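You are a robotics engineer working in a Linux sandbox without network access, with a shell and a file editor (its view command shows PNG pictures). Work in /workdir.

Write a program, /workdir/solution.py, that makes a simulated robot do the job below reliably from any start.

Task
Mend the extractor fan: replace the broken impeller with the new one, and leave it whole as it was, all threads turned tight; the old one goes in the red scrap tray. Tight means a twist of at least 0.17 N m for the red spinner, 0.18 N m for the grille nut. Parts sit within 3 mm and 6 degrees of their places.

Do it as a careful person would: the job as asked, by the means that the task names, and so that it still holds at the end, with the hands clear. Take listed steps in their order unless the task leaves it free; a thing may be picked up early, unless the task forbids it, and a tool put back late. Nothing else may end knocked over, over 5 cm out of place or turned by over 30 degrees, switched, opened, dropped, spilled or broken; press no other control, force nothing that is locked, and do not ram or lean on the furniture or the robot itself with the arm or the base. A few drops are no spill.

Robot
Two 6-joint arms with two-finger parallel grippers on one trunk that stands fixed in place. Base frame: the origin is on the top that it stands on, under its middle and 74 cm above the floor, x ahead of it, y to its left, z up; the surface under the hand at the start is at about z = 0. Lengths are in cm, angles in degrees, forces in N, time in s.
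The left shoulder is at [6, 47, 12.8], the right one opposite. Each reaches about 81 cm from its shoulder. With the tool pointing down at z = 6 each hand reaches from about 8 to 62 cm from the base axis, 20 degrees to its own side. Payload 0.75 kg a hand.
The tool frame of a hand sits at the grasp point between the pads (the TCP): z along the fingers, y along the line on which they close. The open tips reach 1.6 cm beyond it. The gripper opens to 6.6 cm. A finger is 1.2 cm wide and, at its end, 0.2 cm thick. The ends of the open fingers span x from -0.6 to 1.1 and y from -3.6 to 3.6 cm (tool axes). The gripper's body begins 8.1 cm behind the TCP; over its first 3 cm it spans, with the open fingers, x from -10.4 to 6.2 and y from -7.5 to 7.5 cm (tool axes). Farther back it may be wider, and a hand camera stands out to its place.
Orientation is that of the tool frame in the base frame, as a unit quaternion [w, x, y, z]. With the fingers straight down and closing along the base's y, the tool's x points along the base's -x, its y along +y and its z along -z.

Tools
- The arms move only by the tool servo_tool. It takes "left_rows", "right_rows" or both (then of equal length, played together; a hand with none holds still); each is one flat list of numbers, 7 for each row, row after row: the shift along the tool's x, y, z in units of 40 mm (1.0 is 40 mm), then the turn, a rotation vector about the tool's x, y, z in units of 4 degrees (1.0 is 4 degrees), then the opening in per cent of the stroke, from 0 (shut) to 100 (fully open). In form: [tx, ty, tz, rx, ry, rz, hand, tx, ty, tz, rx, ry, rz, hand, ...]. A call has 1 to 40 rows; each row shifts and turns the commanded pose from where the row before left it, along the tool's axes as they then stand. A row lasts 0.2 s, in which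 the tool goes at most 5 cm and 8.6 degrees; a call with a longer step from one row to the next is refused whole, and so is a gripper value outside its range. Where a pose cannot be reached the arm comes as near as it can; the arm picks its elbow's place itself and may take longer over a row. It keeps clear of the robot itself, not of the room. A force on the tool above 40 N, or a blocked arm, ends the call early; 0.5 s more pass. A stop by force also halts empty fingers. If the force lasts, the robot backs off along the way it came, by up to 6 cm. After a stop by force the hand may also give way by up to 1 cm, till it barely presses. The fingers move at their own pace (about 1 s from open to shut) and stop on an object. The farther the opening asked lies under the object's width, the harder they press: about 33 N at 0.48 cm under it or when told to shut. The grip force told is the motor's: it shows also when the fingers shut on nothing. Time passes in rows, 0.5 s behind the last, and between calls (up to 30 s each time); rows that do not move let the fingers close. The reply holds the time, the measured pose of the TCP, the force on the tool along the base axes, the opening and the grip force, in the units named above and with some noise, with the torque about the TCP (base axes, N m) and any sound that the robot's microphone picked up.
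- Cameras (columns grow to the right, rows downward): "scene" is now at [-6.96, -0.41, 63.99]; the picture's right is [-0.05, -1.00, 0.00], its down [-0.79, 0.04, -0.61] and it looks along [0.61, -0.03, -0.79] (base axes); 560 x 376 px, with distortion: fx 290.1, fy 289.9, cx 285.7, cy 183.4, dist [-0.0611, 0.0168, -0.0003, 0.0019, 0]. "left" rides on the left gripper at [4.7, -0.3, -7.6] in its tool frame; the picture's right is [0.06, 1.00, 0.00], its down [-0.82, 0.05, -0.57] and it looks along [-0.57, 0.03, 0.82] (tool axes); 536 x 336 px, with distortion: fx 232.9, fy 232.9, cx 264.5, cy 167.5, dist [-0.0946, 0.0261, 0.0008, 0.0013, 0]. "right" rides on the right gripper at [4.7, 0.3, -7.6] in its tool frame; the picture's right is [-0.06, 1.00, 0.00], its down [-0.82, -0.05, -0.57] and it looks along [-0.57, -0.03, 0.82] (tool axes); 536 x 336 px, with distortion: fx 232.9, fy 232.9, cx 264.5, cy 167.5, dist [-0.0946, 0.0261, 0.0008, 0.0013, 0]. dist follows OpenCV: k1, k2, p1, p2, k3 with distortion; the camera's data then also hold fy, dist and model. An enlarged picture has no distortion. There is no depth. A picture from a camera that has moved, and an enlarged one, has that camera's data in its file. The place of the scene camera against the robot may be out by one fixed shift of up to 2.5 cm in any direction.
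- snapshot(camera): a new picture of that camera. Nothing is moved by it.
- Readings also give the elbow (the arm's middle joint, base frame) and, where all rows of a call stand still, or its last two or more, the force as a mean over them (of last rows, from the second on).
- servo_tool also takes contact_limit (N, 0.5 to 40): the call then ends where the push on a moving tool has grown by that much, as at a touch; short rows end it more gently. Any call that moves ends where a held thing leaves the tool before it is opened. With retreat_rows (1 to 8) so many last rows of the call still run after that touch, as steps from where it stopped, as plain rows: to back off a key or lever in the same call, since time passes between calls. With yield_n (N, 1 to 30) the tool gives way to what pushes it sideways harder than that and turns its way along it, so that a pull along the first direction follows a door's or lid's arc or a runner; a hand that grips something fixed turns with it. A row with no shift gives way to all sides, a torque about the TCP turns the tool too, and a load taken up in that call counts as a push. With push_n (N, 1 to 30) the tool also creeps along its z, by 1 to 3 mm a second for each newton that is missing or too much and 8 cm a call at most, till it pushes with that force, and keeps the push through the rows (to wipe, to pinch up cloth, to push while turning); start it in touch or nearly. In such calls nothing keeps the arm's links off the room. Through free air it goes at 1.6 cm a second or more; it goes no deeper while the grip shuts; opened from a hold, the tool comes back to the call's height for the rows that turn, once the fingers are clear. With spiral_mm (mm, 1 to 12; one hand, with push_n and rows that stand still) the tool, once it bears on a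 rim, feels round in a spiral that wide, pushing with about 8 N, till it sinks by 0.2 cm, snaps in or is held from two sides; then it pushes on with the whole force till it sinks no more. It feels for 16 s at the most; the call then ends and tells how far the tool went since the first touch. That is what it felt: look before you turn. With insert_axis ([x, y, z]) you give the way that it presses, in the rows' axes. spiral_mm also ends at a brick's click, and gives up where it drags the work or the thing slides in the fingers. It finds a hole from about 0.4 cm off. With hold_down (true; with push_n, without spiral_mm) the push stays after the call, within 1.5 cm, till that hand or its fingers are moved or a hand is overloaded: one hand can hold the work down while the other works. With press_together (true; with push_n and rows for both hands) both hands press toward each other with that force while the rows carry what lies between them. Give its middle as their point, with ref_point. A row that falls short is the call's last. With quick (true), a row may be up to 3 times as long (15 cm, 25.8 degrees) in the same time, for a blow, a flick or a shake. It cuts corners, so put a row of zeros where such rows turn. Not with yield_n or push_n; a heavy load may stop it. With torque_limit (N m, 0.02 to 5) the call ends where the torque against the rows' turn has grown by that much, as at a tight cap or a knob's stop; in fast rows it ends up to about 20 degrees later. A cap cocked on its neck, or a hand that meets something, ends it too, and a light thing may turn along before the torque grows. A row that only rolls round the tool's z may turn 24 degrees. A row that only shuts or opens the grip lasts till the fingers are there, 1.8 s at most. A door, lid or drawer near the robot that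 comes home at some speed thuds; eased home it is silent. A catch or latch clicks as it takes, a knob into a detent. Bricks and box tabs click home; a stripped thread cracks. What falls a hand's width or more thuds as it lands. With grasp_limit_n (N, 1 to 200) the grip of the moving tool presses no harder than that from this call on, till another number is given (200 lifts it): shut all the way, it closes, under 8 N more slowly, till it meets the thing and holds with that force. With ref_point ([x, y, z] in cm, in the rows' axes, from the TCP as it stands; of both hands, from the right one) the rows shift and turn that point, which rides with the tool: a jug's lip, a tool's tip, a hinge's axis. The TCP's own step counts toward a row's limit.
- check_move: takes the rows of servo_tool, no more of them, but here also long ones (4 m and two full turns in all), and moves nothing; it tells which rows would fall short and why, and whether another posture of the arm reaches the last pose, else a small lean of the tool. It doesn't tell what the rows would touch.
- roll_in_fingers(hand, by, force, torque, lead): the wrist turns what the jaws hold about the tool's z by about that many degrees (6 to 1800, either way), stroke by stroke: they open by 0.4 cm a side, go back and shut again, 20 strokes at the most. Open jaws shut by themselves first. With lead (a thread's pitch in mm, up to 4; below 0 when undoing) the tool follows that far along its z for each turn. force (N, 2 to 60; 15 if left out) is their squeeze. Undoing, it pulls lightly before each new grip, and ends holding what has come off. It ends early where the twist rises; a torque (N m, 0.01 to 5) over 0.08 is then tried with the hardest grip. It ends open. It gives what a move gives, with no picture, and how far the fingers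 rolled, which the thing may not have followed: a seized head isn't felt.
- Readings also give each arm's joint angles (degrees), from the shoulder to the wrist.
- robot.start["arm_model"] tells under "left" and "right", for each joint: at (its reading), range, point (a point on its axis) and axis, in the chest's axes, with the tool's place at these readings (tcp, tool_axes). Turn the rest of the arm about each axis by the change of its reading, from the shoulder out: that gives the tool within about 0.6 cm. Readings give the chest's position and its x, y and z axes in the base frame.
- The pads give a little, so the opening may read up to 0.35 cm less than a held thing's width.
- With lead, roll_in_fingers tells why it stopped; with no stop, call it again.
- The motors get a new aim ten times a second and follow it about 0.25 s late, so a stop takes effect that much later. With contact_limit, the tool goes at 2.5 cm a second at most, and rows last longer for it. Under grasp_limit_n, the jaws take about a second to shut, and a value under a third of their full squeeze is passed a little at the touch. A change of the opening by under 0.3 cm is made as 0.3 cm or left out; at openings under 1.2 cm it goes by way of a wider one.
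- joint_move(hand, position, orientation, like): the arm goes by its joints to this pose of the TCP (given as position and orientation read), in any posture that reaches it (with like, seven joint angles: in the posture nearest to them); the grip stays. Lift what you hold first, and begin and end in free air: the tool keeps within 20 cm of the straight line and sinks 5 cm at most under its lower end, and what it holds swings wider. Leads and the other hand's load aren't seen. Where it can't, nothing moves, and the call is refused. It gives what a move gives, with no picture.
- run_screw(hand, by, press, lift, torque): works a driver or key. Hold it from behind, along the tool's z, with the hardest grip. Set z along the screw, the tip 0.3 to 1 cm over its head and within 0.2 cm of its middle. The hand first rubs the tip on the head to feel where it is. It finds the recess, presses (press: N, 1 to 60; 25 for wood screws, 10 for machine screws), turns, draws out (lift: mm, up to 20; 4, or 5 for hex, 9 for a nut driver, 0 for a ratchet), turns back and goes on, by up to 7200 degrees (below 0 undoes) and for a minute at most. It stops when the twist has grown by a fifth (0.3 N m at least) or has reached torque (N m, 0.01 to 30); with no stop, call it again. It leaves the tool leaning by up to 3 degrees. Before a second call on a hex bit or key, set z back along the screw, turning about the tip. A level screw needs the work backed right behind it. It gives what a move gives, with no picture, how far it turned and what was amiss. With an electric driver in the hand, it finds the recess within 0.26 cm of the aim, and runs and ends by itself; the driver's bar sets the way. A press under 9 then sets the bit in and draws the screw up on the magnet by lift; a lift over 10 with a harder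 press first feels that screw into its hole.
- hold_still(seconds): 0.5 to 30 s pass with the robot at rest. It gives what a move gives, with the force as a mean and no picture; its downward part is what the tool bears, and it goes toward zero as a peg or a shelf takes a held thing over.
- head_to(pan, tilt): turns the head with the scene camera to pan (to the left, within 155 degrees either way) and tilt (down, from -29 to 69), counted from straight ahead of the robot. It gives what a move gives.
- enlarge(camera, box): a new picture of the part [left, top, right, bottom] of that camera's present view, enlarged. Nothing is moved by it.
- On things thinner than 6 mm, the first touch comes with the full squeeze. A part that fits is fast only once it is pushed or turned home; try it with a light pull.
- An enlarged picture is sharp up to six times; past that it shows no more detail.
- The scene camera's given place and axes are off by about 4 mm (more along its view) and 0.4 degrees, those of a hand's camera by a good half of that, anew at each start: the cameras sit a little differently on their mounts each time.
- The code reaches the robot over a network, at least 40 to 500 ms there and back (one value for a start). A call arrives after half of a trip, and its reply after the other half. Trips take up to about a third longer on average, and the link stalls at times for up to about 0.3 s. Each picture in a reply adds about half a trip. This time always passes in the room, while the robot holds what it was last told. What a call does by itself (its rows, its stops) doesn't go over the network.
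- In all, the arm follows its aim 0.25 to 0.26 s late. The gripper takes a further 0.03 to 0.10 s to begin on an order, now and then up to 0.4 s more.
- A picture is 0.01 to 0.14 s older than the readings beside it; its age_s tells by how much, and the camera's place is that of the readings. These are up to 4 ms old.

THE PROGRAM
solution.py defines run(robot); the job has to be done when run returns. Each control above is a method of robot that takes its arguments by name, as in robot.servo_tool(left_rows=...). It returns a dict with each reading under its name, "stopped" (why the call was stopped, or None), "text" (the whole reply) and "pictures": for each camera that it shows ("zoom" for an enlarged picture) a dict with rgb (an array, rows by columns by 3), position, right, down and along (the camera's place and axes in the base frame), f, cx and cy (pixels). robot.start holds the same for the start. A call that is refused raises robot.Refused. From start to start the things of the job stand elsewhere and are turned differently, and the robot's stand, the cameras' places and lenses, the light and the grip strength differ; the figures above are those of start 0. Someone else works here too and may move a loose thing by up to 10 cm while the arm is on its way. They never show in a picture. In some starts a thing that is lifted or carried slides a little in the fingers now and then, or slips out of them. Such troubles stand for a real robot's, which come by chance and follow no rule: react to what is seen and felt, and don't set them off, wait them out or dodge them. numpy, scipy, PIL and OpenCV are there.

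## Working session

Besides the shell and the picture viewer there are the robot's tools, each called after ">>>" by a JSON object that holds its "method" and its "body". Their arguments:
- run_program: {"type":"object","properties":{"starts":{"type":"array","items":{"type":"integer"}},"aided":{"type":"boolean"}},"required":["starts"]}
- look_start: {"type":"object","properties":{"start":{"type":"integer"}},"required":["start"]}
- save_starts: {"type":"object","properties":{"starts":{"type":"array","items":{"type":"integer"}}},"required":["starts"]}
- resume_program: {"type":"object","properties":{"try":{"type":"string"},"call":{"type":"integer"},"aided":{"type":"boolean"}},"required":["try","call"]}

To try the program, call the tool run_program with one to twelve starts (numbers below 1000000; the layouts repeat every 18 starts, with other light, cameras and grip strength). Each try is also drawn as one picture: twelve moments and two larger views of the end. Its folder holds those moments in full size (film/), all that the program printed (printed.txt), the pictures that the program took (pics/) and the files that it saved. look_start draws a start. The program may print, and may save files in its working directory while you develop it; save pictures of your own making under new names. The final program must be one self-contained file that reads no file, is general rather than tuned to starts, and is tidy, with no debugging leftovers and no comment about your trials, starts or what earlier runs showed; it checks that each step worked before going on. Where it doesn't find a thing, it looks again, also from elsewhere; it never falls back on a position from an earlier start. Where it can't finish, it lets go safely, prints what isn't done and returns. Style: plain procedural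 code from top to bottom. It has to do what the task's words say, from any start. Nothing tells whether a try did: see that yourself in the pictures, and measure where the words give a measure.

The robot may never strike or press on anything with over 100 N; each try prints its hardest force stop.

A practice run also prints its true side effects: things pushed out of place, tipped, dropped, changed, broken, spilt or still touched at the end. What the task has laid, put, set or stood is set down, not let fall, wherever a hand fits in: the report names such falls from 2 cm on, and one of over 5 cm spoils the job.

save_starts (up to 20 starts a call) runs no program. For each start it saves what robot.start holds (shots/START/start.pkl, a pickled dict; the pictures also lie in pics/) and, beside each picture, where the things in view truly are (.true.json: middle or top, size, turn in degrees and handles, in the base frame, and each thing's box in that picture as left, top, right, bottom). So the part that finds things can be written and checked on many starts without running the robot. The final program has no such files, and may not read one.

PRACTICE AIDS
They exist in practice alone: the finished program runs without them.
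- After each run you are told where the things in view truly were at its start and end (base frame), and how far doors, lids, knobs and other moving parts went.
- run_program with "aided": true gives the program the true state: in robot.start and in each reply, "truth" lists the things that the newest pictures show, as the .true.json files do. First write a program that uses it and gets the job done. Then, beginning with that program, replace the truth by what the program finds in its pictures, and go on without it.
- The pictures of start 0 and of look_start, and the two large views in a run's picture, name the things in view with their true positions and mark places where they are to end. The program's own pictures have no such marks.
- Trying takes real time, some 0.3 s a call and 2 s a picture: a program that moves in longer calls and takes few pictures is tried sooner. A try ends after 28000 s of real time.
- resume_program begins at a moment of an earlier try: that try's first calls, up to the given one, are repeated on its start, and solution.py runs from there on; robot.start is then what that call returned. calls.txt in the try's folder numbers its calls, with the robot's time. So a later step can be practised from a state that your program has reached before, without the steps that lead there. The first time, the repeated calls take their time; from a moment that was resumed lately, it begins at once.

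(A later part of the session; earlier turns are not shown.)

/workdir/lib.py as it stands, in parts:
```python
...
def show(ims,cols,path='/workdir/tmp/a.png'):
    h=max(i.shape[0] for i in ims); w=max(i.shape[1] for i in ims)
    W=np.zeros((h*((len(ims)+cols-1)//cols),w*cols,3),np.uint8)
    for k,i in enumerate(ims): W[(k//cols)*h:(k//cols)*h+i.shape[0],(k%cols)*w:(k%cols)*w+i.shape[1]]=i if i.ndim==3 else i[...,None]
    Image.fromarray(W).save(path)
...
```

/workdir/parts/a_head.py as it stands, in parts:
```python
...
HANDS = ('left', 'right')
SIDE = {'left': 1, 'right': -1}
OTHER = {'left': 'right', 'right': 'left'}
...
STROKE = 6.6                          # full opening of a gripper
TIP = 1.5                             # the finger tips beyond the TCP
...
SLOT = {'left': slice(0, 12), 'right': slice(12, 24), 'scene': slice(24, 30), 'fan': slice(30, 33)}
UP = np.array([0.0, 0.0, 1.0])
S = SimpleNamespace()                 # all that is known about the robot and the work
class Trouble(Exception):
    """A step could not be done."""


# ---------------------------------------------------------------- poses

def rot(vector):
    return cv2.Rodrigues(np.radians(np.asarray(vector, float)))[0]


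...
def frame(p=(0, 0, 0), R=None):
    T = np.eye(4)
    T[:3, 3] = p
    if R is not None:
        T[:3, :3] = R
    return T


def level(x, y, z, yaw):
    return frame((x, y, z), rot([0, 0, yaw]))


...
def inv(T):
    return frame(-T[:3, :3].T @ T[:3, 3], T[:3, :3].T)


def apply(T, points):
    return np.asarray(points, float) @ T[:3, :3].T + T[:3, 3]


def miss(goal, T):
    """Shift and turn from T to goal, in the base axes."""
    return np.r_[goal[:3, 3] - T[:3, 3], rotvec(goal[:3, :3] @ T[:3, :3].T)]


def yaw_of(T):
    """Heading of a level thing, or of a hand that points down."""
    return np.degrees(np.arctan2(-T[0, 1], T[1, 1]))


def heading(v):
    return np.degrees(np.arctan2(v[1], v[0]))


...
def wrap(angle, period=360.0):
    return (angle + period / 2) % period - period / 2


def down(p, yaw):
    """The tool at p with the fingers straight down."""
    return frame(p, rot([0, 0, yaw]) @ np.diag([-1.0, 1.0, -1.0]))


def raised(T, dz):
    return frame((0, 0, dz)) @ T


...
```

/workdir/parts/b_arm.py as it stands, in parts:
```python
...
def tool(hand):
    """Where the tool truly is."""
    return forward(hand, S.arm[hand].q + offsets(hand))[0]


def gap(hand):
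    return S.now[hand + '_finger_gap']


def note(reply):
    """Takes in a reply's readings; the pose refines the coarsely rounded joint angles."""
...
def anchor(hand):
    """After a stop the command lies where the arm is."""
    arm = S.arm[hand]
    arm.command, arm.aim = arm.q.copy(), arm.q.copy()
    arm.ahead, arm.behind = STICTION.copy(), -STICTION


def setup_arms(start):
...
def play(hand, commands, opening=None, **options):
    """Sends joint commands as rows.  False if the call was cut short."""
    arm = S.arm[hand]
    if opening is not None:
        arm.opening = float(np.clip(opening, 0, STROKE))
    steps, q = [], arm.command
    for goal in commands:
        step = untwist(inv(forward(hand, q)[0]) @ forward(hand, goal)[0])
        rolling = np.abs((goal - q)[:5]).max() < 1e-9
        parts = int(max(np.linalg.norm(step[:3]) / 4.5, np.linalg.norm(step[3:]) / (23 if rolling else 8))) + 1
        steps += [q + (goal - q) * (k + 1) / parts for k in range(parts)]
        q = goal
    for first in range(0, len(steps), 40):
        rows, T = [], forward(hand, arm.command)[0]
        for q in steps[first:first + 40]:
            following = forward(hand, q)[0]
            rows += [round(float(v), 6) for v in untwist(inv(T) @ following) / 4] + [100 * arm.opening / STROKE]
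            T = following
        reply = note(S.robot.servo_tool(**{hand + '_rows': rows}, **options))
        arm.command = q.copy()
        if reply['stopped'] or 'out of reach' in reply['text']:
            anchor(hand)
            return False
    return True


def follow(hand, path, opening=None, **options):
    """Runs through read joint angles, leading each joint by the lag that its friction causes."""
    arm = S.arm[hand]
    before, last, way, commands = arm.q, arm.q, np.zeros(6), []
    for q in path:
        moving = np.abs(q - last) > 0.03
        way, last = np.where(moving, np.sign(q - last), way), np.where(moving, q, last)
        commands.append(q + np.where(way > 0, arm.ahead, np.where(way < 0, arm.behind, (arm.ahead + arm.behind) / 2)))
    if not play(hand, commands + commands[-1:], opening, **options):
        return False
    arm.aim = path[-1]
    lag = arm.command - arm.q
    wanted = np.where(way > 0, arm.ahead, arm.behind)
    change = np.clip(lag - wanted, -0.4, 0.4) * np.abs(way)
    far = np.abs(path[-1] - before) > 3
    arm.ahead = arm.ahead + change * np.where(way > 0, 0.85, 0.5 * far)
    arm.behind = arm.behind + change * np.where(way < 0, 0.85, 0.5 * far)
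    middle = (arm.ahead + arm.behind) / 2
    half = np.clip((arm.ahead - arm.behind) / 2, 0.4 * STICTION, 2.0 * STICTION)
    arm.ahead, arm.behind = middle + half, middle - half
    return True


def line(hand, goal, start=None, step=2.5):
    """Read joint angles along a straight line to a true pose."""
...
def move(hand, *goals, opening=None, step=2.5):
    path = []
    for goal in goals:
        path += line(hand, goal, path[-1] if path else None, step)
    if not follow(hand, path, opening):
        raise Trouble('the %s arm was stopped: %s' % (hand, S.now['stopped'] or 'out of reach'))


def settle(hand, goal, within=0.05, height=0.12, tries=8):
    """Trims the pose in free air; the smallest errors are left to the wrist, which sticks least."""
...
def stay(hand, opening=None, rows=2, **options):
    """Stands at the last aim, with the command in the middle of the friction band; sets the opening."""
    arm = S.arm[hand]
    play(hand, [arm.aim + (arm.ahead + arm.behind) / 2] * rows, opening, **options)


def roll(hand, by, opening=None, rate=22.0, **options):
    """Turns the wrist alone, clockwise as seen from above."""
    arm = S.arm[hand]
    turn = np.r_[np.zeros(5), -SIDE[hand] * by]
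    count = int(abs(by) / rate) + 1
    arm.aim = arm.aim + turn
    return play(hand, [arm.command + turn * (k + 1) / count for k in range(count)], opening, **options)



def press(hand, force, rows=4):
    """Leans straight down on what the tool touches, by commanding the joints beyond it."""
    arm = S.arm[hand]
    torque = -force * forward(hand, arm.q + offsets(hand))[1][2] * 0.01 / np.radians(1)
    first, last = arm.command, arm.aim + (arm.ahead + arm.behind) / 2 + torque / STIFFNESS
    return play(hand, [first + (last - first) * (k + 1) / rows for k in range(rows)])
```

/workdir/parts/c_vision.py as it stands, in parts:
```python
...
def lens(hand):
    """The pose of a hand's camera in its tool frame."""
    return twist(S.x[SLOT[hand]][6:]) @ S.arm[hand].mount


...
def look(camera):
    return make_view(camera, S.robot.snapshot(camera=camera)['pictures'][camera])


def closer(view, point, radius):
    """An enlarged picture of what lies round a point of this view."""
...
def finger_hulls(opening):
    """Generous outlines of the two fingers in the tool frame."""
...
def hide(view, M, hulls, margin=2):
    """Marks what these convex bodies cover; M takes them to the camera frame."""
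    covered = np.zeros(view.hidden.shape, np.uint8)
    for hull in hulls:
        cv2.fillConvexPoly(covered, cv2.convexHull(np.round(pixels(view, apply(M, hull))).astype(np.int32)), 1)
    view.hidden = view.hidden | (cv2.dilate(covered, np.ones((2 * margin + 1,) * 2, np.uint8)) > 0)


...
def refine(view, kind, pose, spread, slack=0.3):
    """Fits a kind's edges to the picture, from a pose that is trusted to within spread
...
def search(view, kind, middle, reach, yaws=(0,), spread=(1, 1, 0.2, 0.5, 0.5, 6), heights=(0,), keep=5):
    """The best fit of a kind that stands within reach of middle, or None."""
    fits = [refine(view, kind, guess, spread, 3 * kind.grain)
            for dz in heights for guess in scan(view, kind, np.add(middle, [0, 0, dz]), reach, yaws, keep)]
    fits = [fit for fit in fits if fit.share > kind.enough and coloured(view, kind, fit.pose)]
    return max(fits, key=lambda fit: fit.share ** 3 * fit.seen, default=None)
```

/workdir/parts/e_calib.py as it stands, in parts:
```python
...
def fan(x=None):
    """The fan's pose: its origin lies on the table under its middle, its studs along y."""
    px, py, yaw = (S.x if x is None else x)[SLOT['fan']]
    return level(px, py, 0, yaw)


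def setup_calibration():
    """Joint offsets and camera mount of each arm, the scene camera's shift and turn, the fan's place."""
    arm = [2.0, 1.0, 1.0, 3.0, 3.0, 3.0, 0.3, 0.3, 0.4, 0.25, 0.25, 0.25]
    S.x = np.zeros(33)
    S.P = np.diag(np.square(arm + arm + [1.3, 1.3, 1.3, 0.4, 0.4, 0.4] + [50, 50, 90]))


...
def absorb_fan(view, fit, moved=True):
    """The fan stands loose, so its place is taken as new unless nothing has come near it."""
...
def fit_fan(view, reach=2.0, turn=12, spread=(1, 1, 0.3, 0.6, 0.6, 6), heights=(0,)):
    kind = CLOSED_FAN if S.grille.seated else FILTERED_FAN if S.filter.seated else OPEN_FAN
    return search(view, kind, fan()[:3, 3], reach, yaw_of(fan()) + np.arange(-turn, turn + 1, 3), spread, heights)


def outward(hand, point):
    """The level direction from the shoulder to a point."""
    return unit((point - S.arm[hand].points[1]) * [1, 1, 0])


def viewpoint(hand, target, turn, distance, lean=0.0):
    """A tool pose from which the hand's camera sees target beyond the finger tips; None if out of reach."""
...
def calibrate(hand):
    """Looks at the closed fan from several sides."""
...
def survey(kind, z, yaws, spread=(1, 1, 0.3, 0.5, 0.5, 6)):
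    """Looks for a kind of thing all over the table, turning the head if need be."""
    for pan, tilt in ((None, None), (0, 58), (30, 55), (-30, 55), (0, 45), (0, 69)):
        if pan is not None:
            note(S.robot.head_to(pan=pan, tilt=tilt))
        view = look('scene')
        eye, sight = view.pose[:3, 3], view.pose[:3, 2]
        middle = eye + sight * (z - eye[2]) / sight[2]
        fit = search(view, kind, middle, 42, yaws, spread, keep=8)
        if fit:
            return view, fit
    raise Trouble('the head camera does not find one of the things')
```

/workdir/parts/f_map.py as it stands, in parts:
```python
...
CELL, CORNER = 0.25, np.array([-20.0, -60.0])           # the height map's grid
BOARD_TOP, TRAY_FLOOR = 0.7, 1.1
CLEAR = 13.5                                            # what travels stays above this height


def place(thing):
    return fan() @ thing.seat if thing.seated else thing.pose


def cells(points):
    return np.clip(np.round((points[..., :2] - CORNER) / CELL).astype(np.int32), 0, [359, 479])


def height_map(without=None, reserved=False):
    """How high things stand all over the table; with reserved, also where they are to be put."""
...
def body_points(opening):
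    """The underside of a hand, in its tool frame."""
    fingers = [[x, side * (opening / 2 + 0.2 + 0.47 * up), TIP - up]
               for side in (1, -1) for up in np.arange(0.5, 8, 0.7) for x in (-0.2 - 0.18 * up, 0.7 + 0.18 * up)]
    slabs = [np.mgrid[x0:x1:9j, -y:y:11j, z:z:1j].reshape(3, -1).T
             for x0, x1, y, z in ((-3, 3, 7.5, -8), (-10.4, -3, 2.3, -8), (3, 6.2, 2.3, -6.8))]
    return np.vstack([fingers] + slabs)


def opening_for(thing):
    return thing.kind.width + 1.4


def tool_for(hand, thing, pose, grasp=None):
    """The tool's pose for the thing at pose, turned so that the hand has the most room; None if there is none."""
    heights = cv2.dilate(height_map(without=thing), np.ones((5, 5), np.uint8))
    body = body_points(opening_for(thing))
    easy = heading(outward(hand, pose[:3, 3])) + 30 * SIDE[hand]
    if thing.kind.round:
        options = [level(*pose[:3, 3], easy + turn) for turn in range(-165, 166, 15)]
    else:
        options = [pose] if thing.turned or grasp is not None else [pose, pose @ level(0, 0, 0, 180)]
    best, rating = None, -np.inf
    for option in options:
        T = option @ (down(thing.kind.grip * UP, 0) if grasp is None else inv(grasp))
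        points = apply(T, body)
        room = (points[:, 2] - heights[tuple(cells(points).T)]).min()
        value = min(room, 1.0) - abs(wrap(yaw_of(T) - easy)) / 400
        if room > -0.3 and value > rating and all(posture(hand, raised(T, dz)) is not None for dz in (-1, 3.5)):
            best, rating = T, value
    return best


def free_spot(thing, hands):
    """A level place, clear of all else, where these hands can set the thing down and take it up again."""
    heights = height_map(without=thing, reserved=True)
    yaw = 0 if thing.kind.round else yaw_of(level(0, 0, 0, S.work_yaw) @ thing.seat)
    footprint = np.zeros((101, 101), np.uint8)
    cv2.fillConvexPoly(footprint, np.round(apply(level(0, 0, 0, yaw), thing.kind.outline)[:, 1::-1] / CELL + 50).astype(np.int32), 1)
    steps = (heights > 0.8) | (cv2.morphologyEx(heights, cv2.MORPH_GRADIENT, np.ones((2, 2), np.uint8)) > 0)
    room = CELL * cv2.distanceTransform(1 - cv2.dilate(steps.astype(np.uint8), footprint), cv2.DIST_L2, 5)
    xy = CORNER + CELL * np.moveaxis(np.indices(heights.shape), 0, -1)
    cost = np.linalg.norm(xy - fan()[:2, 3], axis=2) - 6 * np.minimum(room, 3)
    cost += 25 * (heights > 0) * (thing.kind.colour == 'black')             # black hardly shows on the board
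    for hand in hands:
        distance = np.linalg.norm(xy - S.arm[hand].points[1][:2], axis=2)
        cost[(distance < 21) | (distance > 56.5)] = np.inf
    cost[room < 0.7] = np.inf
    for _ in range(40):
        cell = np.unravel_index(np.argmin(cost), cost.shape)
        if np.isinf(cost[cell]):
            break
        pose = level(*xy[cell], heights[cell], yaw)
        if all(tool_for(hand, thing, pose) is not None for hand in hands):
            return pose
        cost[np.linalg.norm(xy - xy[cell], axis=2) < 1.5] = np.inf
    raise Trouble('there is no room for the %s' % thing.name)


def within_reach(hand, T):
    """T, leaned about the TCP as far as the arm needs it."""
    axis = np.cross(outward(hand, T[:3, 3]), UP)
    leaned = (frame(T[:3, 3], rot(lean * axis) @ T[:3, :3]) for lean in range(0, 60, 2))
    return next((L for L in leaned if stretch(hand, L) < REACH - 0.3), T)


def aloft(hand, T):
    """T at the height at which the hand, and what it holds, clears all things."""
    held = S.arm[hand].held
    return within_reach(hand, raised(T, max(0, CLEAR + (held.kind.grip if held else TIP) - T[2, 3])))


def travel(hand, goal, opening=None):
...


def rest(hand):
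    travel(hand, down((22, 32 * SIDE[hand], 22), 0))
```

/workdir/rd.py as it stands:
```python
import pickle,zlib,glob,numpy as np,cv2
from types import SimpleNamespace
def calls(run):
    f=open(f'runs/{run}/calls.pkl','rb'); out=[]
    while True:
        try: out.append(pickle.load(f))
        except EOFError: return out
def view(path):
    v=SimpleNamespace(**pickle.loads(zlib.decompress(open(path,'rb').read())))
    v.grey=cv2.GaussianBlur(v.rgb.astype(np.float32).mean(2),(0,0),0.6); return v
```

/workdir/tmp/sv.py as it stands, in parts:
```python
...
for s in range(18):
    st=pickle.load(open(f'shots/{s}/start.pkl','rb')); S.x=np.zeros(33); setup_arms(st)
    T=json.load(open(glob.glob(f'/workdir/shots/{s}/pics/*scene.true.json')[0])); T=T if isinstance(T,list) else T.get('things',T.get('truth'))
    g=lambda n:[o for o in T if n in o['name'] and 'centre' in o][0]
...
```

```bash
cd /workdir && python3 - <<'E'
import re
p='parts/b_arm.py'; s=open(p).read()
s=s.replace('''def follow(hand, path, opening=None, **options):
    """Runs through read joint angles, leading each joint by the lag that its friction causes."""''','''def follow(hand, path, opening=None, free=True, **options):
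    """Runs through read joint angles, leading each joint by the lag that its friction causes.
    In free air that lag is learnt."""''')
s=s.replace('''    arm.aim = path[-1]
    lag =''','''    arm.aim = path[-1]
    if not free:
        return True
    lag =''')
s=s.replace('''        if reply['stopped'] or 'out of reach' in reply['text']:
            anchor(hand)
            return False''','''        cut_short = reply['stopped'] or 'out of reach' in reply['text']
        if cut_short:
            anchor(hand)
        if arm.held and gap(hand) < arm.held.kind.width - 0.6:
            raise Dropped
        if cut_short:
            return False''')
s=s.replace('''def roll(hand, by, opening=None, rate=22.0, **options):
    """Turns the wrist alone, clockwise as seen from above."""''','''def roll(hand, by, opening=None, rate=22.0, pause=0, **options):
    """Turns the wrist alone, clockwise as seen from above, and pauses for so many rows."""''')
s=s.replace('''    return play(hand, [arm.command + turn * (k + 1) / count for k in range(count)], opening, **options)


''','''    return play(hand, [arm.command + turn * min(1, (k + 1) / count) for k in range(count + pause)], opening, **options)

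''')
open(p,'w').write(s)
p='parts/a_head.py'; s=open(p).read()
s=s.replace('''    """A step could not be done."""
''','''    """A step could not be done."""


class Dropped(Trouble):
    """A thing has slipped out of the fingers."""
''')
open(p,'w').write(s)

p='parts/f_map.py'; s=open(p).read()
s=s.replace("return fan() @ thing.seat if thing.seated else thing.pose","return raised(fan() @ thing.seat, thing.rise) if thing.seated else thing.pose")
s=s.replace('''    if thing.kind.round:
        options = [level(*pose[:3, 3], easy + turn) for turn in range(-165, 166, 15)]
    else:
        options = [pose] if thing.turned or grasp is not None else [pose, pose @ level(0, 0, 0, 180)]
''','''    options = [level(*pose[:3, 3], easy + turn) for turn in range(-165, 166, 15)] if thing.kind.round else [pose]
''')
s=s.replace("easy = heading(outward(hand, pose[:3, 3])) + 30 * SIDE[hand]","easy = easy_yaw(hand, pose)")
s=s.replace('''def tool_for(''','''def easy_yaw(hand, pose):
    return heading(outward(hand, pose[:3, 3])) + 30 * SIDE[hand]


def tool_for(''')
s=s.replace('''    yaw = 0 if thing.kind.round else yaw_of(level(0, 0, 0, S.work_yaw) @ thing.seat)
''','')
s=s.replace("np.round(apply(level(0, 0, 0, yaw), thing.kind.outline)[:, 1::-1] / CELL + 50)","np.round(thing.kind.outline[:, :2] / CELL + 50)")
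s=s.replace('''        pose = level(*xy[cell], heights[cell], yaw)
        if all(tool_for(hand, thing, pose) is not None for hand in hands):
            return pose
''','''        for yaw in (0, -90 * SIDE[S.main]):
            pose = level(*xy[cell], heights[cell], yaw)
            if all(tool_for(hand, thing, pose) is not None for hand in hands):
                return pose
''')
s=s.replace('''def rest(hand):
    travel(hand, down((22, 32 * SIDE[hand], 22), 0))''','''def rest(hand):
    goal = down((22, 32 * SIDE[hand], 22), 0)
    if np.abs(miss(goal, tool(hand))).max() > 3:
        travel(hand, goal)''')
open(p,'w').write(s)
E
cat > parts/g_handle.py <<'E'


# ---------------------------------------------------------------- finding things

def solid(thing):
    return np.vstack([thing.kind.outline, thing.kind.outline + thing.kind.height * UP])


def view_past(camera):
    """A picture in which the other hand, and what the hands hold, are marked as hidden."""
    view = look(camera)
    for hand in HANDS:
        M, held = inv(view.pose) @ tool(hand), S.arm[hand].held
        hulls = [] if hand == camera else finger_hulls(gap(hand)) + [np.vstack(BODY)]
        hulls += [apply(held.grasp, solid(held))] if held else []
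        hide(view, M, [hull for hull in hulls if apply(M, hull)[:, 2].min() > 2])
    return view


def overlook(hand, target, distance):
    """Pictures of a place from one side after another."""
    for turn, more in ((30, 0), (110, 3), (-50, 3), (30, 10)):
        T = viewpoint(hand, target, turn, distance + more)
        if T is not None:
            travel(hand, T, None if S.arm[hand].held else STROKE)
            yield view_past(hand)


def find_fan(hand):
    for view in overlook(hand, apply(fan(), [0, 0, 9]), 21):
        fit = fit_fan(view) or fit_fan(view, 12, 42)
        if fit:
            absorb_fan(view, fit)
            return view
    raise Trouble('the fan is not to be found')


def see_fan(hand):
    """Measures the fan from where the hand is.  Gives the picture, or None if the fan is not where it was."""
    view = view_past(hand)
    fit = fit_fan(view)
    if fit is None:
        return None
    absorb_fan(view, fit)
    return view


def watch_fan():
    """Tells from the head whether the fan has been moved, while a wide thing blocks the hand's view."""
    view = closer(look('scene'), apply(fan(), [0, 0, 7]), 19)
    fit = fit_fan(view) or fit_fan(view, 12, 42)
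    if fit and np.abs(miss(fit.pose, fan()) / [0.4, 0.4, 9, 9, 9, 2.5]).max() > 1:
        absorb_fan(view, fit)


def spy(view, thing, reach, middle=None):
    """Looks in a picture for a loose thing, and notes its place."""
    kind, pose = thing.kind, thing.pose
    for other in S.parts:
        if other is not thing and other.kind is kind:
            hide(view, inv(view.pose) @ place(other), [solid(other)])
    yaws = [0] if kind.round else yaw_of(pose) + (np.arange(-9, 10, 3) if reach < 3 else np.arange(-90, 90, 3))
    doubt = 0.05 if thing.put_by == view.camera and reach < 3 else 0.3
    fit = search(view, kind, pose[:3, 3] if middle is None else middle, reach, yaws, (1, 1, doubt, 1, 1, 6))
    if fit is None:
        return False
    found = fit.pose[:3, 3]
    if np.linalg.norm((found - pose[:3, 3])[:2]) > 2.5:
        ground = height_map(without=thing)[tuple(cells(found))]
        if ground > 4.5:
            return False
        ray = found + kind.height * UP - view.pose[:3, 3]
        found, thing.put_by = found + ray * (ground - found[2]) / ray[2], None
    thing.pose = level(*found, yaw_of(fit.pose))
    return True


def find(hand, thing):
    """Looks for a loose thing where it was, then round about, then all over the table."""
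    for view in overlook(hand, apply(thing.pose, thing.kind.height * UP), 23):
        if spy(view, thing, 2.5) or spy(view, thing, 14):
            return
    for each in HANDS:
        travel(each, down((24, 46 * SIDE[each], 30), 0))
    tiles = [np.array([x, y, 0.3]) for x in (2, 20, 38) for y in (-28, 0, 28)]
    for middle in sorted(tiles, key=lambda tile: np.linalg.norm(tile - thing.pose[:3, 3])):
        note(S.robot.head_to(pan=float(heading(middle + [30, 0, 0])), tilt=66))
        if spy(closer(look('scene'), middle, 14), thing, 17, middle):
            return
    raise Trouble('the %s is not to be found' % thing.name)


def sight(hand, thing):
    """Measures a thing from close by, before it is gripped."""
    if not thing.seated:
        view = look(hand)
        return spy(closer(view, apply(thing.pose, thing.kind.height * UP), 3) if thing.kind.round else view, thing, 1.5)
    return see_fan(hand) is not None


def check_hold(hand):
    """Measures how the held thing sits in the fingers."""
    thing = S.arm[hand].held
    kind = thing.kind
    view = look(hand)
    if kind.round:
        view = closer(view, apply(tool(hand) @ thing.grasp, kind.height * UP * 0.7), 0.9 * kind.width)
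    view.pose = lens(hand)
    tilt = 0.5 if kind.round else 3.0
    fits = [refine(view, kind, thing.grasp, (0.5, 0.5, 0.1, tilt, tilt, 3), slack) for slack in (0.15, 0.4)]
    fit = max(fits, key=lambda fit: fit.share)
    if fit.share > kind.enough:
        thing.grasp = fit.pose
    return fit.share > kind.enough


# ---------------------------------------------------------------- taking and putting

def shut(hand, thing):
    stay(hand, 0, 5)
    return abs(gap(hand) - thing.kind.width) < 0.4


def release(hand, thing):
    """Takes the load off, opens, and rises clear of the thing."""
    arm = S.arm[hand]
    arm.aim, arm.held, thing.held = arm.q.copy(), None, False
    stay(hand)
    stay(hand, opening_for(thing), 4)
    move(hand, within_reach(hand, raised(tool(hand), 3.0)), step=0.6)


def sink(hand, depth):
    """Lowers the tool gently by depth, or till it meets something.  Gives the way that was left."""
    arm = S.arm[hand]
    bottom, left = raised(tool(hand), -depth), depth
    while left > 0.2:
        follow(hand, line(hand, raised(bottom, max(0, left - 0.6)), step=0.15), free=False, contact_limit=10)
        before, left = left, -miss(bottom, tool(hand))[2]
        if before - left < 0.15:
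            break
    arm.aim = arm.q.copy()
    return left


def reach_round(hand, thing):
    """Brings the open fingers round a thing.  False if it was not where it had been seen."""
    if not thing.seated:
        find(hand, thing)
    elif thing is S.filter:
        if not measure_filter(hand):
            return False
    else:
        find_fan(hand)
    if thing.seated and abs(wrap(yaw_of(place(thing)) - easy_yaw(hand, fan()))) > 90:
        thing.seat = thing.seat @ level(0, 0, 0, 180)           # all parts look the same after half a turn
    goal = tool_for(hand, thing, place(thing))
    if goal is None:
        return False
    travel(hand, raised(goal, 3.0), opening_for(thing))
    if not sight(hand, thing):
        return False
    goal = down(apply(place(thing), thing.kind.grip * UP), yaw_of(goal if thing.kind.round else place(thing)))
    settle(hand, raised(goal, 2.2), 0.12, 0.3, 4)
    if sink(hand, -miss(goal, tool(hand))[2]) > 0.45:
        move(hand, raised(goal, 3.0), step=0.6)
        return False
    settle(hand, goal, 0.08, 0.15, 4)
    return True


def measure_filter(hand):
    """Notes how the filter is turned in the fan."""
    view = find_fan(hand)
    fit = search(view, FILTER, place(S.filter)[:3, 3], 0.4, yaw_of(place(S.filter)) + np.arange(-90, 90, 3))
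    if fit:
        S.filter.seat = level(*S.filter.seat[:3, 3], yaw_of(inv(fan()) @ fit.pose))
    return fit is not None


def take(hand, thing):
    """Grips a thing and draws it straight up, off whatever it sits on."""
    if not reach_round(hand, thing):
        return False
    if not (unscrew(hand, thing) if thing.seated and thing.kind.travel else shut(hand, thing)):
        release(hand, thing)
        return False
    T, pose = tool(hand), place(thing)
    thing.grasp = inv(T) @ (level(*pose[:3, 3], yaw_of(T)) if thing.kind.round else pose)
    thing.grasp[1, 3] = 0
    height = 1.5 + thing.seated * (3.5 if thing is S.grille else thing.kind.entry)
    S.arm[hand].held, thing.held, thing.seated, thing.pose = thing, True, False, pose
    move(hand, within_reach(hand, raised(T, height)), step=0.35)
    return True


def set_down(hand, thing, pose):
    """Sets the held thing down on a level place.  False if something was in the way."""
    goal = tool_for(hand, thing, pose, thing.grasp)
    if goal is None:
        return False
    travel(hand, raised(goal, 2.5))
    check_hold(hand)
    move(hand, raised(goal, 1.2), step=0.6)
    if sink(hand, 1.4 - miss(goal, tool(hand))[2]) > 2.2:
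        return False
    T = tool(hand) @ thing.grasp
    thing.pose, thing.put_by = level(*T[:3, 3], yaw_of(T)), hand
    release(hand, thing)
    return True


def mount(hand, thing):
    """Lowers the held thing onto its stud, shaft or ring.  False if it would not go on."""
    kind, wide = thing.kind, thing.kind.radius > 2
    for shift in ((0, 0), (0, 0), (0.13, 0), (-0.13, 0), (0, 0.13), (0, -0.13)):
        if np.linalg.norm((tool(hand) - fan() @ thing.seat)[:2, 3]) > 2:
            move(hand, aloft(hand, tool(hand)))
            if wide:
                watch_fan()
            goal = tool_for(hand, thing, raised(fan() @ thing.seat, kind.travel), thing.grasp)
            if goal is None:
                return False
            travel(hand, raised(goal, 11.6 - thing.seat[2, 3] if wide else kind.entry + 2))
        check_hold(hand)
        if not wide and not see_fan(hand):
            find_fan(hand)
            continue
        resting = raised(fan() @ thing.seat, kind.travel)
        if kind.round:
            resting = level(*resting[:3, 3], yaw_of(tool(hand) @ thing.grasp))
        goal = resting @ frame(shift + (0,)) @ inv(thing.grasp)
        if wide:
            settle(hand, within_reach(hand, raised(goal, kind.entry + 1.5)), 0.1, 0.3, 4)
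            move(hand, raised(goal, kind.entry + 0.4), step=0.4)
        settle(hand, raised(goal, kind.entry + 0.35), 0.04, 0.12)
        if sink(hand, 0.2 - miss(goal, tool(hand))[2]) < 0.48:
            thing.seated, thing.rise = True, kind.travel
            release(hand, thing)
            return True
        move(hand, within_reach(hand, raised(goal, kind.entry + 1.5)), step=0.4)
    return False


def carry(thing, target=None):
    """Brings a thing to the level place that target() gives, or else onto its seat in the fan.
    Where no hand can do that alone, the thing goes by way of a place between the arms."""
    for _ in range(8):
        end = target() if target else fan() @ thing.seat
        takers, putters = [[hand for hand in (S.main, S.helper) if tool_for(hand, thing, pose) is not None] or [S.main]
                           for pose in (place(thing), end)]
        hand = next((hand for hand in takers if hand in putters), takers[0])
        rest(OTHER[hand])
        if hand in putters and not target and thing.kind.radius > 2:
            find_fan(hand)
        try:
            if not take(hand, thing):
                continue
            if hand in putters and (set_down(hand, thing, target()) if target else mount(hand, thing)):
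                return hand
            if not set_down(hand, thing, free_spot(thing, [hand] if hand in putters else HANDS)):
                raise Trouble('the %s cannot be set down' % thing.name)
        except Dropped:
            S.arm[hand].held, thing.held, thing.put_by = None, False, None
            thing.pose = level(*tool(hand)[:2, 3], BOARD_TOP, yaw_of(thing.pose))
    raise Trouble('the %s could not be brought to its place' % thing.name)
E
cat > parts/h_threads.py <<'E'


# ---------------------------------------------------------------- the threads

PITCH = 0.1
TIGHT = 0.3                 # N m, the twist that is aimed at
HOLD_DOWN = 12.0            # N, enough to keep the loose fan from turning


def turn_fan(goal):
    """Turns the closed fan by its handle, as it stands."""
    hand = S.main
    rest(S.helper)
    find_fan(hand)
    for _ in range(4):
        if np.abs(miss(goal, fan()) / [1.5, 1.5, 1, 1, 1, 4]).max() < 1:
            return
        if reach_round(hand, S.grille) and shut(hand, S.grille):
            grasp = inv(fan()) @ tool(hand)
            move(hand, goal @ grasp)
            turned = tool(hand) @ inv(grasp)
            S.x[SLOT['fan']] = *turned[:2, 3], yaw_of(turned)
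        release(hand, S.grille)
        if not see_fan(hand):
            find_fan(hand)
    raise Trouble('the fan cannot be turned')


def steadying_pose():
    """The helper's shut fingers on the grille, beside the handle, leaning back out of the main hand's way."""
    hand = S.helper
    away = outward(hand, fan()[:3, 3])
    spot = apply(fan(), [0, 0, 9.75]) - 3.0 * away - 1.6 * SIDE[hand] * np.cross(UP, away)
    R = rot(50 * np.cross(away, UP)) @ down(spot, heading(away) + 90 * SIDE[hand])[:3, :3]
    return within_reach(hand, frame(spot - TIP * R[:, 2], R))


def steady():
    hand = S.helper
    travel(hand, raised(steadying_pose(), 3.5), 0)
    view = view_past(hand)
    fit = fit_fan(view, 1.5, 3, (1, 1, 1, 2, 2, 2))
    if fit:
        absorb_fan(view, fit, moved=False)
    settle(hand, raised(steadying_pose(), 0.8), 0.2, 0.2, 3)
    sink(hand, 1.6)
    press(hand, HOLD_DOWN)


def unsteady():
    stay(S.helper)
    move(S.helper, within_reach(S.helper, raised(tool(S.helper), 3.5)), step=0.7)
    rest(S.helper)


def wrist(hand):
    """The wrist's roll, clockwise."""
    return -SIDE[hand] * S.arm[hand].command[5]


def roll_to_yaw(hand, yaw, **options):
    roll(hand, wrap(wrist(hand) + yaw_of(tool(hand)) - yaw) - wrist(hand), **options)


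def measure_rise(view, thing):
    """Notes how far a nut or the spinner stands above its seat."""
    fits = [refine(view, thing.kind, raised(fan() @ thing.seat, rise), (0.04, 0.04, 0.4, 0.1, 0.1, 0.1), 0.25)
            for rise in (0, thing.kind.travel)]
    fit = max(fits, key=lambda fit: fit.share)
    return fit.pose[2, 3] - thing.seat[2, 3] if fit.share > thing.kind.enough else None


def grip_knob(hand, thing):
    """Grips a nut or the spinner on its thread, with the wrist's axis on the thread's."""
    view = see_fan(hand)
    if view is None:
        return False
    thing.seen_rise = measure_rise(view, thing)
    settle(hand, down(apply(place(thing), thing.kind.grip * UP), yaw_of(tool(hand))), 0.07, 0.15, 4)
    return shut(hand, thing)


def loosen(hand, thing):
    """The first quarter turn, with the fan held down: by the helper for a nut, by the hand itself for the spinner."""
    roll_to_yaw(hand, 60 * SIDE[hand] - 45)
    if thing.kind is NUT:
        steady()
    if grip_knob(hand, thing):
        if thing.kind is SPINNER:
            press(hand, HOLD_DOWN)
        thing.tight = not roll(hand, -90, rate=6)
    stay(hand, opening_for(thing), 3)
    if thing.kind is NUT:
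        unsteady()


def comes_off(hand, thing):
    """Tries whether the gripped knob can be lifted without the fan."""
    T = tool(hand)
    move(hand, raised(T, 1.0), step=0.25)
    fit = fit_fan(view_past(hand), spread=(1, 1, 1, 3, 3, 6))
    if fit and apply(fit.pose, thing.seat[:3, 3])[2] - thing.seat[2, 3] < 0.35:
        thing.rise += tool(hand)[2, 3] - T[2, 3]
        return True
    sink(hand, 1.0)
    return False


def unscrew(hand, thing):
    """Begins with the open fingers round the knob, and ends holding it, clear of its thread."""
    if thing.tight:
        loosen(hand, thing)
    for _ in range(0 if thing.tight else 14):
        roll(hand, 155 - wrist(hand))
        if not grip_knob(hand, thing):
            return False
        roll(hand, -310)
        thing.rise = min(thing.kind.travel, thing.rise + PITCH * 310 / 360)
        if thing.rise == thing.kind.travel and comes_off(hand, thing):
            return True
        stay(hand, opening_for(thing), 3)
    return False


def run_down(hand, thing):
    """Turns a knob down its thread till it meets its seat.  False if the thread doesn't take."""
    for stroke in range(14):
        roll(hand, -155 - wrist(hand))
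        if not grip_knob(hand, thing):
            return False
        press(hand, HOLD_DOWN if thing.kind is SPINNER else 3.0)
        free = roll(hand, 310, rate=22 if thing.rise > 0.2 else 12, torque_limit=0.1)
        stay(hand, opening_for(thing), 3)
        thing.rise = max(0.0, thing.rise - PITCH * 310 / 360)
        if not free:
            thing.rise = 0.0
            return True
    return False


def tighten(hand, thing):
    """Turns a seated knob on in small steps, till the twist has grown enough beyond the wrist's own friction."""
    for attempt in range(4):
        roll_to_yaw(hand, 60 * SIDE[hand] + 65)
        if thing.kind is NUT and attempt == 0:
            steady()
        idle = np.mean([felt_twist(hand, 4) for _ in range(4)][1:])
        if grip_knob(hand, thing):
            if thing.kind is SPINNER:
                press(hand, HOLD_DOWN)
            thing.tight = any(felt_twist(hand, 4) > idle + TIGHT and felt_twist(hand, 1) > idle + TIGHT for _ in range(22))
        stay(hand, opening_for(thing), 3)
        if thing.tight:
            break
    if thing.kind is NUT:
        unsteady()
    return thing.tight


def felt_twist(hand, by):
    roll(hand, by, rate=2.1, pause=2)
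    return S.now[hand + '_moment'][2]
E
cat > parts/i_run.py <<'E'


# ---------------------------------------------------------------- the job

def part(name, kind, seat, pose=None):
    """A thing of the job.  Its seat is its pose in the fan's frame; pose counts while it lies elsewhere."""
    return SimpleNamespace(name=name, kind=kind, seat=seat, pose=pose, seated=pose is None, held=False, tight=True,
                           rise=0.0, spot=None, put_by=None)


def get_ready(robot):
    """Calibrates arms and cameras on the fan, finds the other things, and plans where the parts will lie."""
    S.robot = robot
    setup_calibration()
    setup_arms(robot.start)
    S.nuts = [part('grille nut', NUT, level(0, y, 9.6, 0)) for y in (6.4, -6.4)]
    S.grille = part('grille', GRILLE, level(0, 0, 7.2, 0))
    S.filter = part('filter', FILTER, level(0, 0, 7.2, 90))
    S.spinner = part('spinner', SPINNER, level(0, 0, 5.5, 0))
    S.old = part('broken impeller', OLD_IMPELLER, level(0, 0, 2.9, 0))
    for hand in HANDS:
        rest(hand)
    absorb_fan(*survey(CLOSED_FAN, 0, range(-90, 90, 4), (1, 1, 1.5, 0.5, 0.5, 6)))
    for hand in HANDS:
        calibrate(hand)
        rest(hand)
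    view = closer(look('scene'), apply(fan(), [0, 0, 8]), 13)
    fit = fit_fan(view, 3, 3, (1, 1, 1, 0.5, 0.5, 3))
    if fit:
        absorb_fan(view, fit, moved=False)
    S.home = fan()
    S.board = level(*survey(BOARD, 0, np.arange(-30, 30.1, 1.5))[1].pose[:2, 3], 0, 0)
    S.tray = part('scrap tray', TRAY, None, survey(TRAY, BOARD_TOP, range(-45, 45, 5))[1].pose)
    S.new = part('new impeller', NEW_IMPELLER, S.old.seat, survey(NEW_IMPELLER, BOARD_TOP, [0])[1].pose)
    S.parts = [S.old, S.new, S.grille, S.filter, *S.nuts, S.spinner]
    S.main = 'left' if S.tray.pose[1, 3] < S.home[1, 3] else 'right'
    S.helper = OTHER[S.main]
    plan_spots()


def plan_spots():
    if tool_for(S.helper, S.old, place(S.old)) is None:
        S.old.spot = free_spot(S.old, HANDS)
    for thing in S.parts[2:]:
        thing.spot = free_spot(thing, [S.main])


def face(nut):
    """Turns the fan so that this nut is on the main hand's side."""
    turn_fan(level(*S.home[:2, 3], 0, 0 if nut.seat[1, 3] * SIDE[S.main] > 0 else 180))


def remove(thing):
    if thing.kind is NUT:
        face(thing)
    carry(thing, lambda: free_spot(thing, [S.main]))


def scrap(thing):
    for _ in range(3):
        hand = carry(thing, lambda: raised(S.tray.pose, TRAY_FLOOR - BOARD_TOP))
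        find(hand, S.tray)
        find(hand, thing)
        if np.abs((inv(S.tray.pose) @ thing.pose)[:2, 3]).max() < 2:
            return
    raise Trouble('the %s is not in the tray' % thing.name)


def install(thing):
    if thing.kind is NUT:
        face(thing)
    for _ in range(3):
        hand = carry(thing)
        thing.tight = False
        if not thing.kind.travel:
            return
        if reach_round(hand, thing) and run_down(hand, thing) and tighten(hand, thing):
            release(hand, thing)
            return
    raise Trouble('the %s is not in its place' % thing.name)


def steps():
    order = sorted(S.nuts, key=lambda nut: -SIDE[S.main] * place(nut)[1, 3]) + [S.grille, S.filter, S.spinner]
    return [(remove, thing) for thing in order] + [(scrap, S.old), (install, S.new)] + [(install, thing) for thing in order[::-1]]
E
python3 - <<'E'
import sys; sys.path.insert(0,'/workdir')
from rd import *
import numpy as np
a=view('runs/017_start7/views/0404_left.pkz'); b=view('runs/017_start7/views/0405_left.pkz')
print(np.round(a.read-b.read,4), a.focal,b.focal,a.centre,b.centre,b.rgb.shape)
E
```

```text
[[ 0.      0.      0.      0.    ]
 [ 0.0001 -0.0001  0.0001  0.    ]
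 [-0.      0.0001  0.      0.    ]
 [ 0.      0.      0.      0.    ]] [232.9 232.9] [759.8 759.8] [264.5 167.5] [259.9 234.6] (332, 536, 3)
```

```bash
cd /workdir && python3 - <<'E'
p='parts/f_map.py'; s=open(p).read()
s=s.replace('''    slabs = [np.mgrid[x0:x1:9j, -y:y:11j, z:z:1j].reshape(3, -1).T
             for x0, x1, y, z in ((-3, 3, 7.5, -8), (-10.4, -3, 2.3, -8), (3, 6.2, 2.3, -6.8))]
    return np.vstack([fingers] + slabs)''','''    return np.vstack([fingers] + BODY)''')
s=s.replace('''stays above this height
''','''stays above this height
BODY = [np.mgrid[x0:x1:9j, -y:y:11j, z:z:1j].reshape(3, -1).T           # a hand's rail, motor and camera
        for x0, x1, y, z in ((-3, 3, 7.5, -8), (-10.4, -3, 2.3, -8), (3, 6.2, 2.3, -6.8))]
''')
open(p,'w').write(s)
p='parts/e_calib.py'; s=open(p).read()
s=s.replace('''    raise Trouble('the head camera does not find one of the things')
''','''    raise Trouble('the head camera does not find one of the things')


def surveyed(kind, z, yaws):
    pose = survey(kind, z, yaws, (1, 1, 0.1, 0.3, 0.3, 6))[1].pose
    return level(*pose[:2, 3], z, yaw_of(pose))
''')
open(p,'w').write(s)
p='parts/i_run.py'; s=open(p).read()
s=s.replace("level(*survey(BOARD, 0, np.arange(-30, 30.1, 1.5))[1].pose[:2, 3], 0, 0)","surveyed(BOARD, 0, np.arange(-30, 30.1, 1.5))")
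s=s.replace("survey(TRAY, BOARD_TOP, range(-45, 45, 5))[1].pose","surveyed(TRAY, BOARD_TOP, range(-45, 45, 5))")
s=s.replace("survey(NEW_IMPELLER, BOARD_TOP, [0])[1].pose","surveyed(NEW_IMPELLER, BOARD_TOP, [0])")
open(p,'w').write(s)
E
cat > tmp/plan.py <<'E'
import sys,json,time; sys.path.insert(0,'/workdir')
from lib import *
ims=[]
for s in range(18):
    st=pickle.load(open(f'shots/{s}/start.pkl','rb')); setup_calibration(); setup_arms(st)
    T=json.load(open(glob.glob(f'/workdir/shots/{s}/pics/*scene.true.json')[0])); T=T if isinstance(T,list) else T.get('things',T.get('truth'))
    g=lambda n:[o for o in T if n in o['name'] and 'centre' in o][0]
    P=lambda n,z,d=90:level(*g(n)['centre'][:2],z,wrap(g(n)['yaw']+d,180))
    S.nuts = [part('grille nut', NUT, level(0, y, 9.6, 0)) for y in (6.4, -6.4)]
    S.grille = part('grille', GRILLE, level(0, 0, 7.2, 0)); S.filter = part('filter', FILTER, level(0, 0, 7.2, 90))
    S.spinner = part('spinner', SPINNER, level(0, 0, 5.5, 0)); S.old = part('broken impeller', OLD_IMPELLER, level(0, 0, 2.9, 0))
    S.x[30:33]=*g('housing')['centre'][:2],0
    S.board=P('board',0); S.tray=part('tray',TRAY,None,P('scrap',.7)); S.new=part('new',NEW_IMPELLER,S.old.seat,P('new imp',.7))
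    S.parts = [S.old, S.new, S.grille, S.filter, *S.nuts, S.spinner]; S.main,S.helper='left','right'
    t=time.time(); S.grille.seated=S.filter.seated=False; S.grille.pose=S.filter.pose=level(-30,0,0,0)
    R=tool_for('right',S.old,place(S.old)) is not None
    info=[R,[tool_for(h,S.new,S.new.pose) is not None for h in HANDS],tool_for('right',S.old,raised(S.tray.pose,.4)) is not None, tool_for('left',S.old,place(S.old)) is not None]
    for th in ([] if R else [S.old])+S.parts[2:]:
        try: th.spot=free_spot(th,HANDS if th is S.old else ['left'])
        except Trouble as e: info.append(str(e))
        if th is S.grille or th is S.filter: th.seated=th.spot is not None
    print(s,info,[None if th.spot is None else np.round(th.spot[:3,3]).tolist() for th in S.parts],round(time.time()-t,1))
    H=height_map(reserved=True); im=cv2.applyColorMap((np.clip(np.sqrt(H/12),0,1)*255).astype(np.uint8),cv2.COLORMAP_VIRIDIS)[::-1,::-1,::-1][60:340,50:430].copy()
    cv2.putText(im,str(s),(5,20),0,.7,(255,0,0),2); ims.append(im)
show(ims,4)
E
python3 tmp/plan.py
```

```text
0 [False, [False, True], True, True] [[11.0, 6.0, 0.0], None, [8.0, 22.0, 0.0], [10.0, -9.0, 0.0], [15.0, -1.0, 0.0], [16.0, 12.0, 0.0], [24.0, 2.0, 1.0]] 0.4
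1 [True, [False, True], True, True] [None, None, [2.0, 16.0, 0.0], [34.0, 16.0, 1.0], [8.0, -5.0, 0.0], [9.0, 4.0, 0.0], [19.0, 0.0, 1.0]] 0.3
2 [False, [False, True], True, True] [[27.0, -3.0, 1.0], None, [6.0, 17.0, 0.0], [9.0, -9.0, 0.0], [12.0, 5.0, 0.0], [12.0, 0.0, 0.0], [29.0, 24.0, 1.0]] 0.4
3 [False, [False, True], True, True] [[28.0, 1.0, 1.0], None, [1.0, 16.0, 0.0], [26.0, 30.0, 1.0], [8.0, 5.0, 0.0], [9.0, 26.0, 0.0], [16.0, 23.0, 1.0]] 0.4
4 [False, [False, True], True, True] [[11.0, 7.0, 0.0], None, [36.0, 26.0, 1.0], [10.0, 20.0, 0.0], [14.0, -2.0, 0.0], [14.0, -7.0, 0.0], [24.0, 6.0, 1.0]] 0.4
5 [False, [False, True], True, True] [[22.0, 2.0, 1.0], None, [3.0, 16.0, 0.0], [28.0, 32.0, 1.0], [9.0, 4.0, 0.0], [9.0, -3.0, 0.0], [18.0, 11.0, 1.0]] 0.4
6 [False, [False, True], True, True] [[22.0, -6.0, 1.0], None, [3.0, 16.0, 0.0], [7.0, -9.0, 0.0], [9.0, 4.0, 0.0], [10.0, -0.0, 0.0], [18.0, 9.0, 1.0]] 0.3
7 [False, [False, True], True, True] [[24.0, -5.0, 1.0], None, [3.0, 16.0, 0.0], [7.0, -10.0, 0.0], [9.0, 4.0, 0.0], [10.0, -0.0, 0.0], [32.0, 22.0, 1.0]] 0.3
8 [False, [False, True], True, True] [[18.0, 5.0, 1.0], None, [3.0, 16.0, 0.0], [7.0, -9.0, 0.0], [9.0, 4.0, 0.0], [10.0, -0.0, 0.0], [36.0, 17.0, 1.0]] 0.3
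9 [True, [False, True], True, True] [None, None, [2.0, 16.0, 0.0], [7.0, -10.0, 0.0], [10.0, 5.0, 0.0], [-4.0, -8.0, 0.0], [32.0, 3.0, 1.0]] 0.3
10 [False, [False, True], True, True] [[22.0, -7.0, 1.0], None, [3.0, 16.0, 0.0], [7.0, -9.0, 0.0], [9.0, 4.0, 0.0], [10.0, -0.0, 0.0], [34.0, 20.0, 1.0]] 0.3
11 [False, [False, True], True, True] [[8.0, 9.0, 0.0], None, [3.0, 24.0, 0.0], [7.0, -9.0, 0.0], [10.0, 1.0, 0.0], [-1.0, 10.0, 0.0], [18.0, 5.0, 1.0]] 0.3
12 [False, [False, True], True, True] [[24.0, 0.0, 1.0], None, [37.0, 21.0, 1.0], [10.0, 10.0, 0.0], [14.0, 1.0, 0.0], [14.0, -5.0, 0.0], [25.0, 16.0, 1.0]] 0.4
13 [True, [False, True], True, True] [None, None, [2.0, 16.0, 0.0], [33.0, 18.0, 1.0], [8.0, 4.0, 0.0], [8.0, -6.0, 0.0], [34.0, 3.0, 1.0]] 0.2
14 [True, [False, True], True, True] [None, None, [2.0, 16.0, 0.0], [32.0, 16.0, 1.0], [8.0, -6.0, 0.0], [8.0, 4.0, 0.0], [34.0, 0.0, 1.0]] 0.2
15 [True, [False, True], True, True] [None, None, [2.0, 16.0, 0.0], [7.0, -10.0, 0.0], [9.0, 4.0, 0.0], [10.0, -2.0, 0.0], [34.0, 6.0, 1.0]] 0.2
16 [False, [True, True], True, True] [[30.0, 3.0, 1.0], None, [3.0, 18.0, 0.0], [7.0, -9.0, 0.0], [9.0, 6.0, 0.0], [10.0, -1.0, 0.0], [25.0, 30.0, 1.0]] 0.4
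17 [False, [False, True], True, True] [[18.0, -2.0, 1.0], None, [2.0, 16.0, 0.0], [30.0, 28.0, 1.0], [8.0, 5.0, 0.0], [7.0, -7.0, 0.0], [17.0, 11.0, 1.0]] 0.4
```

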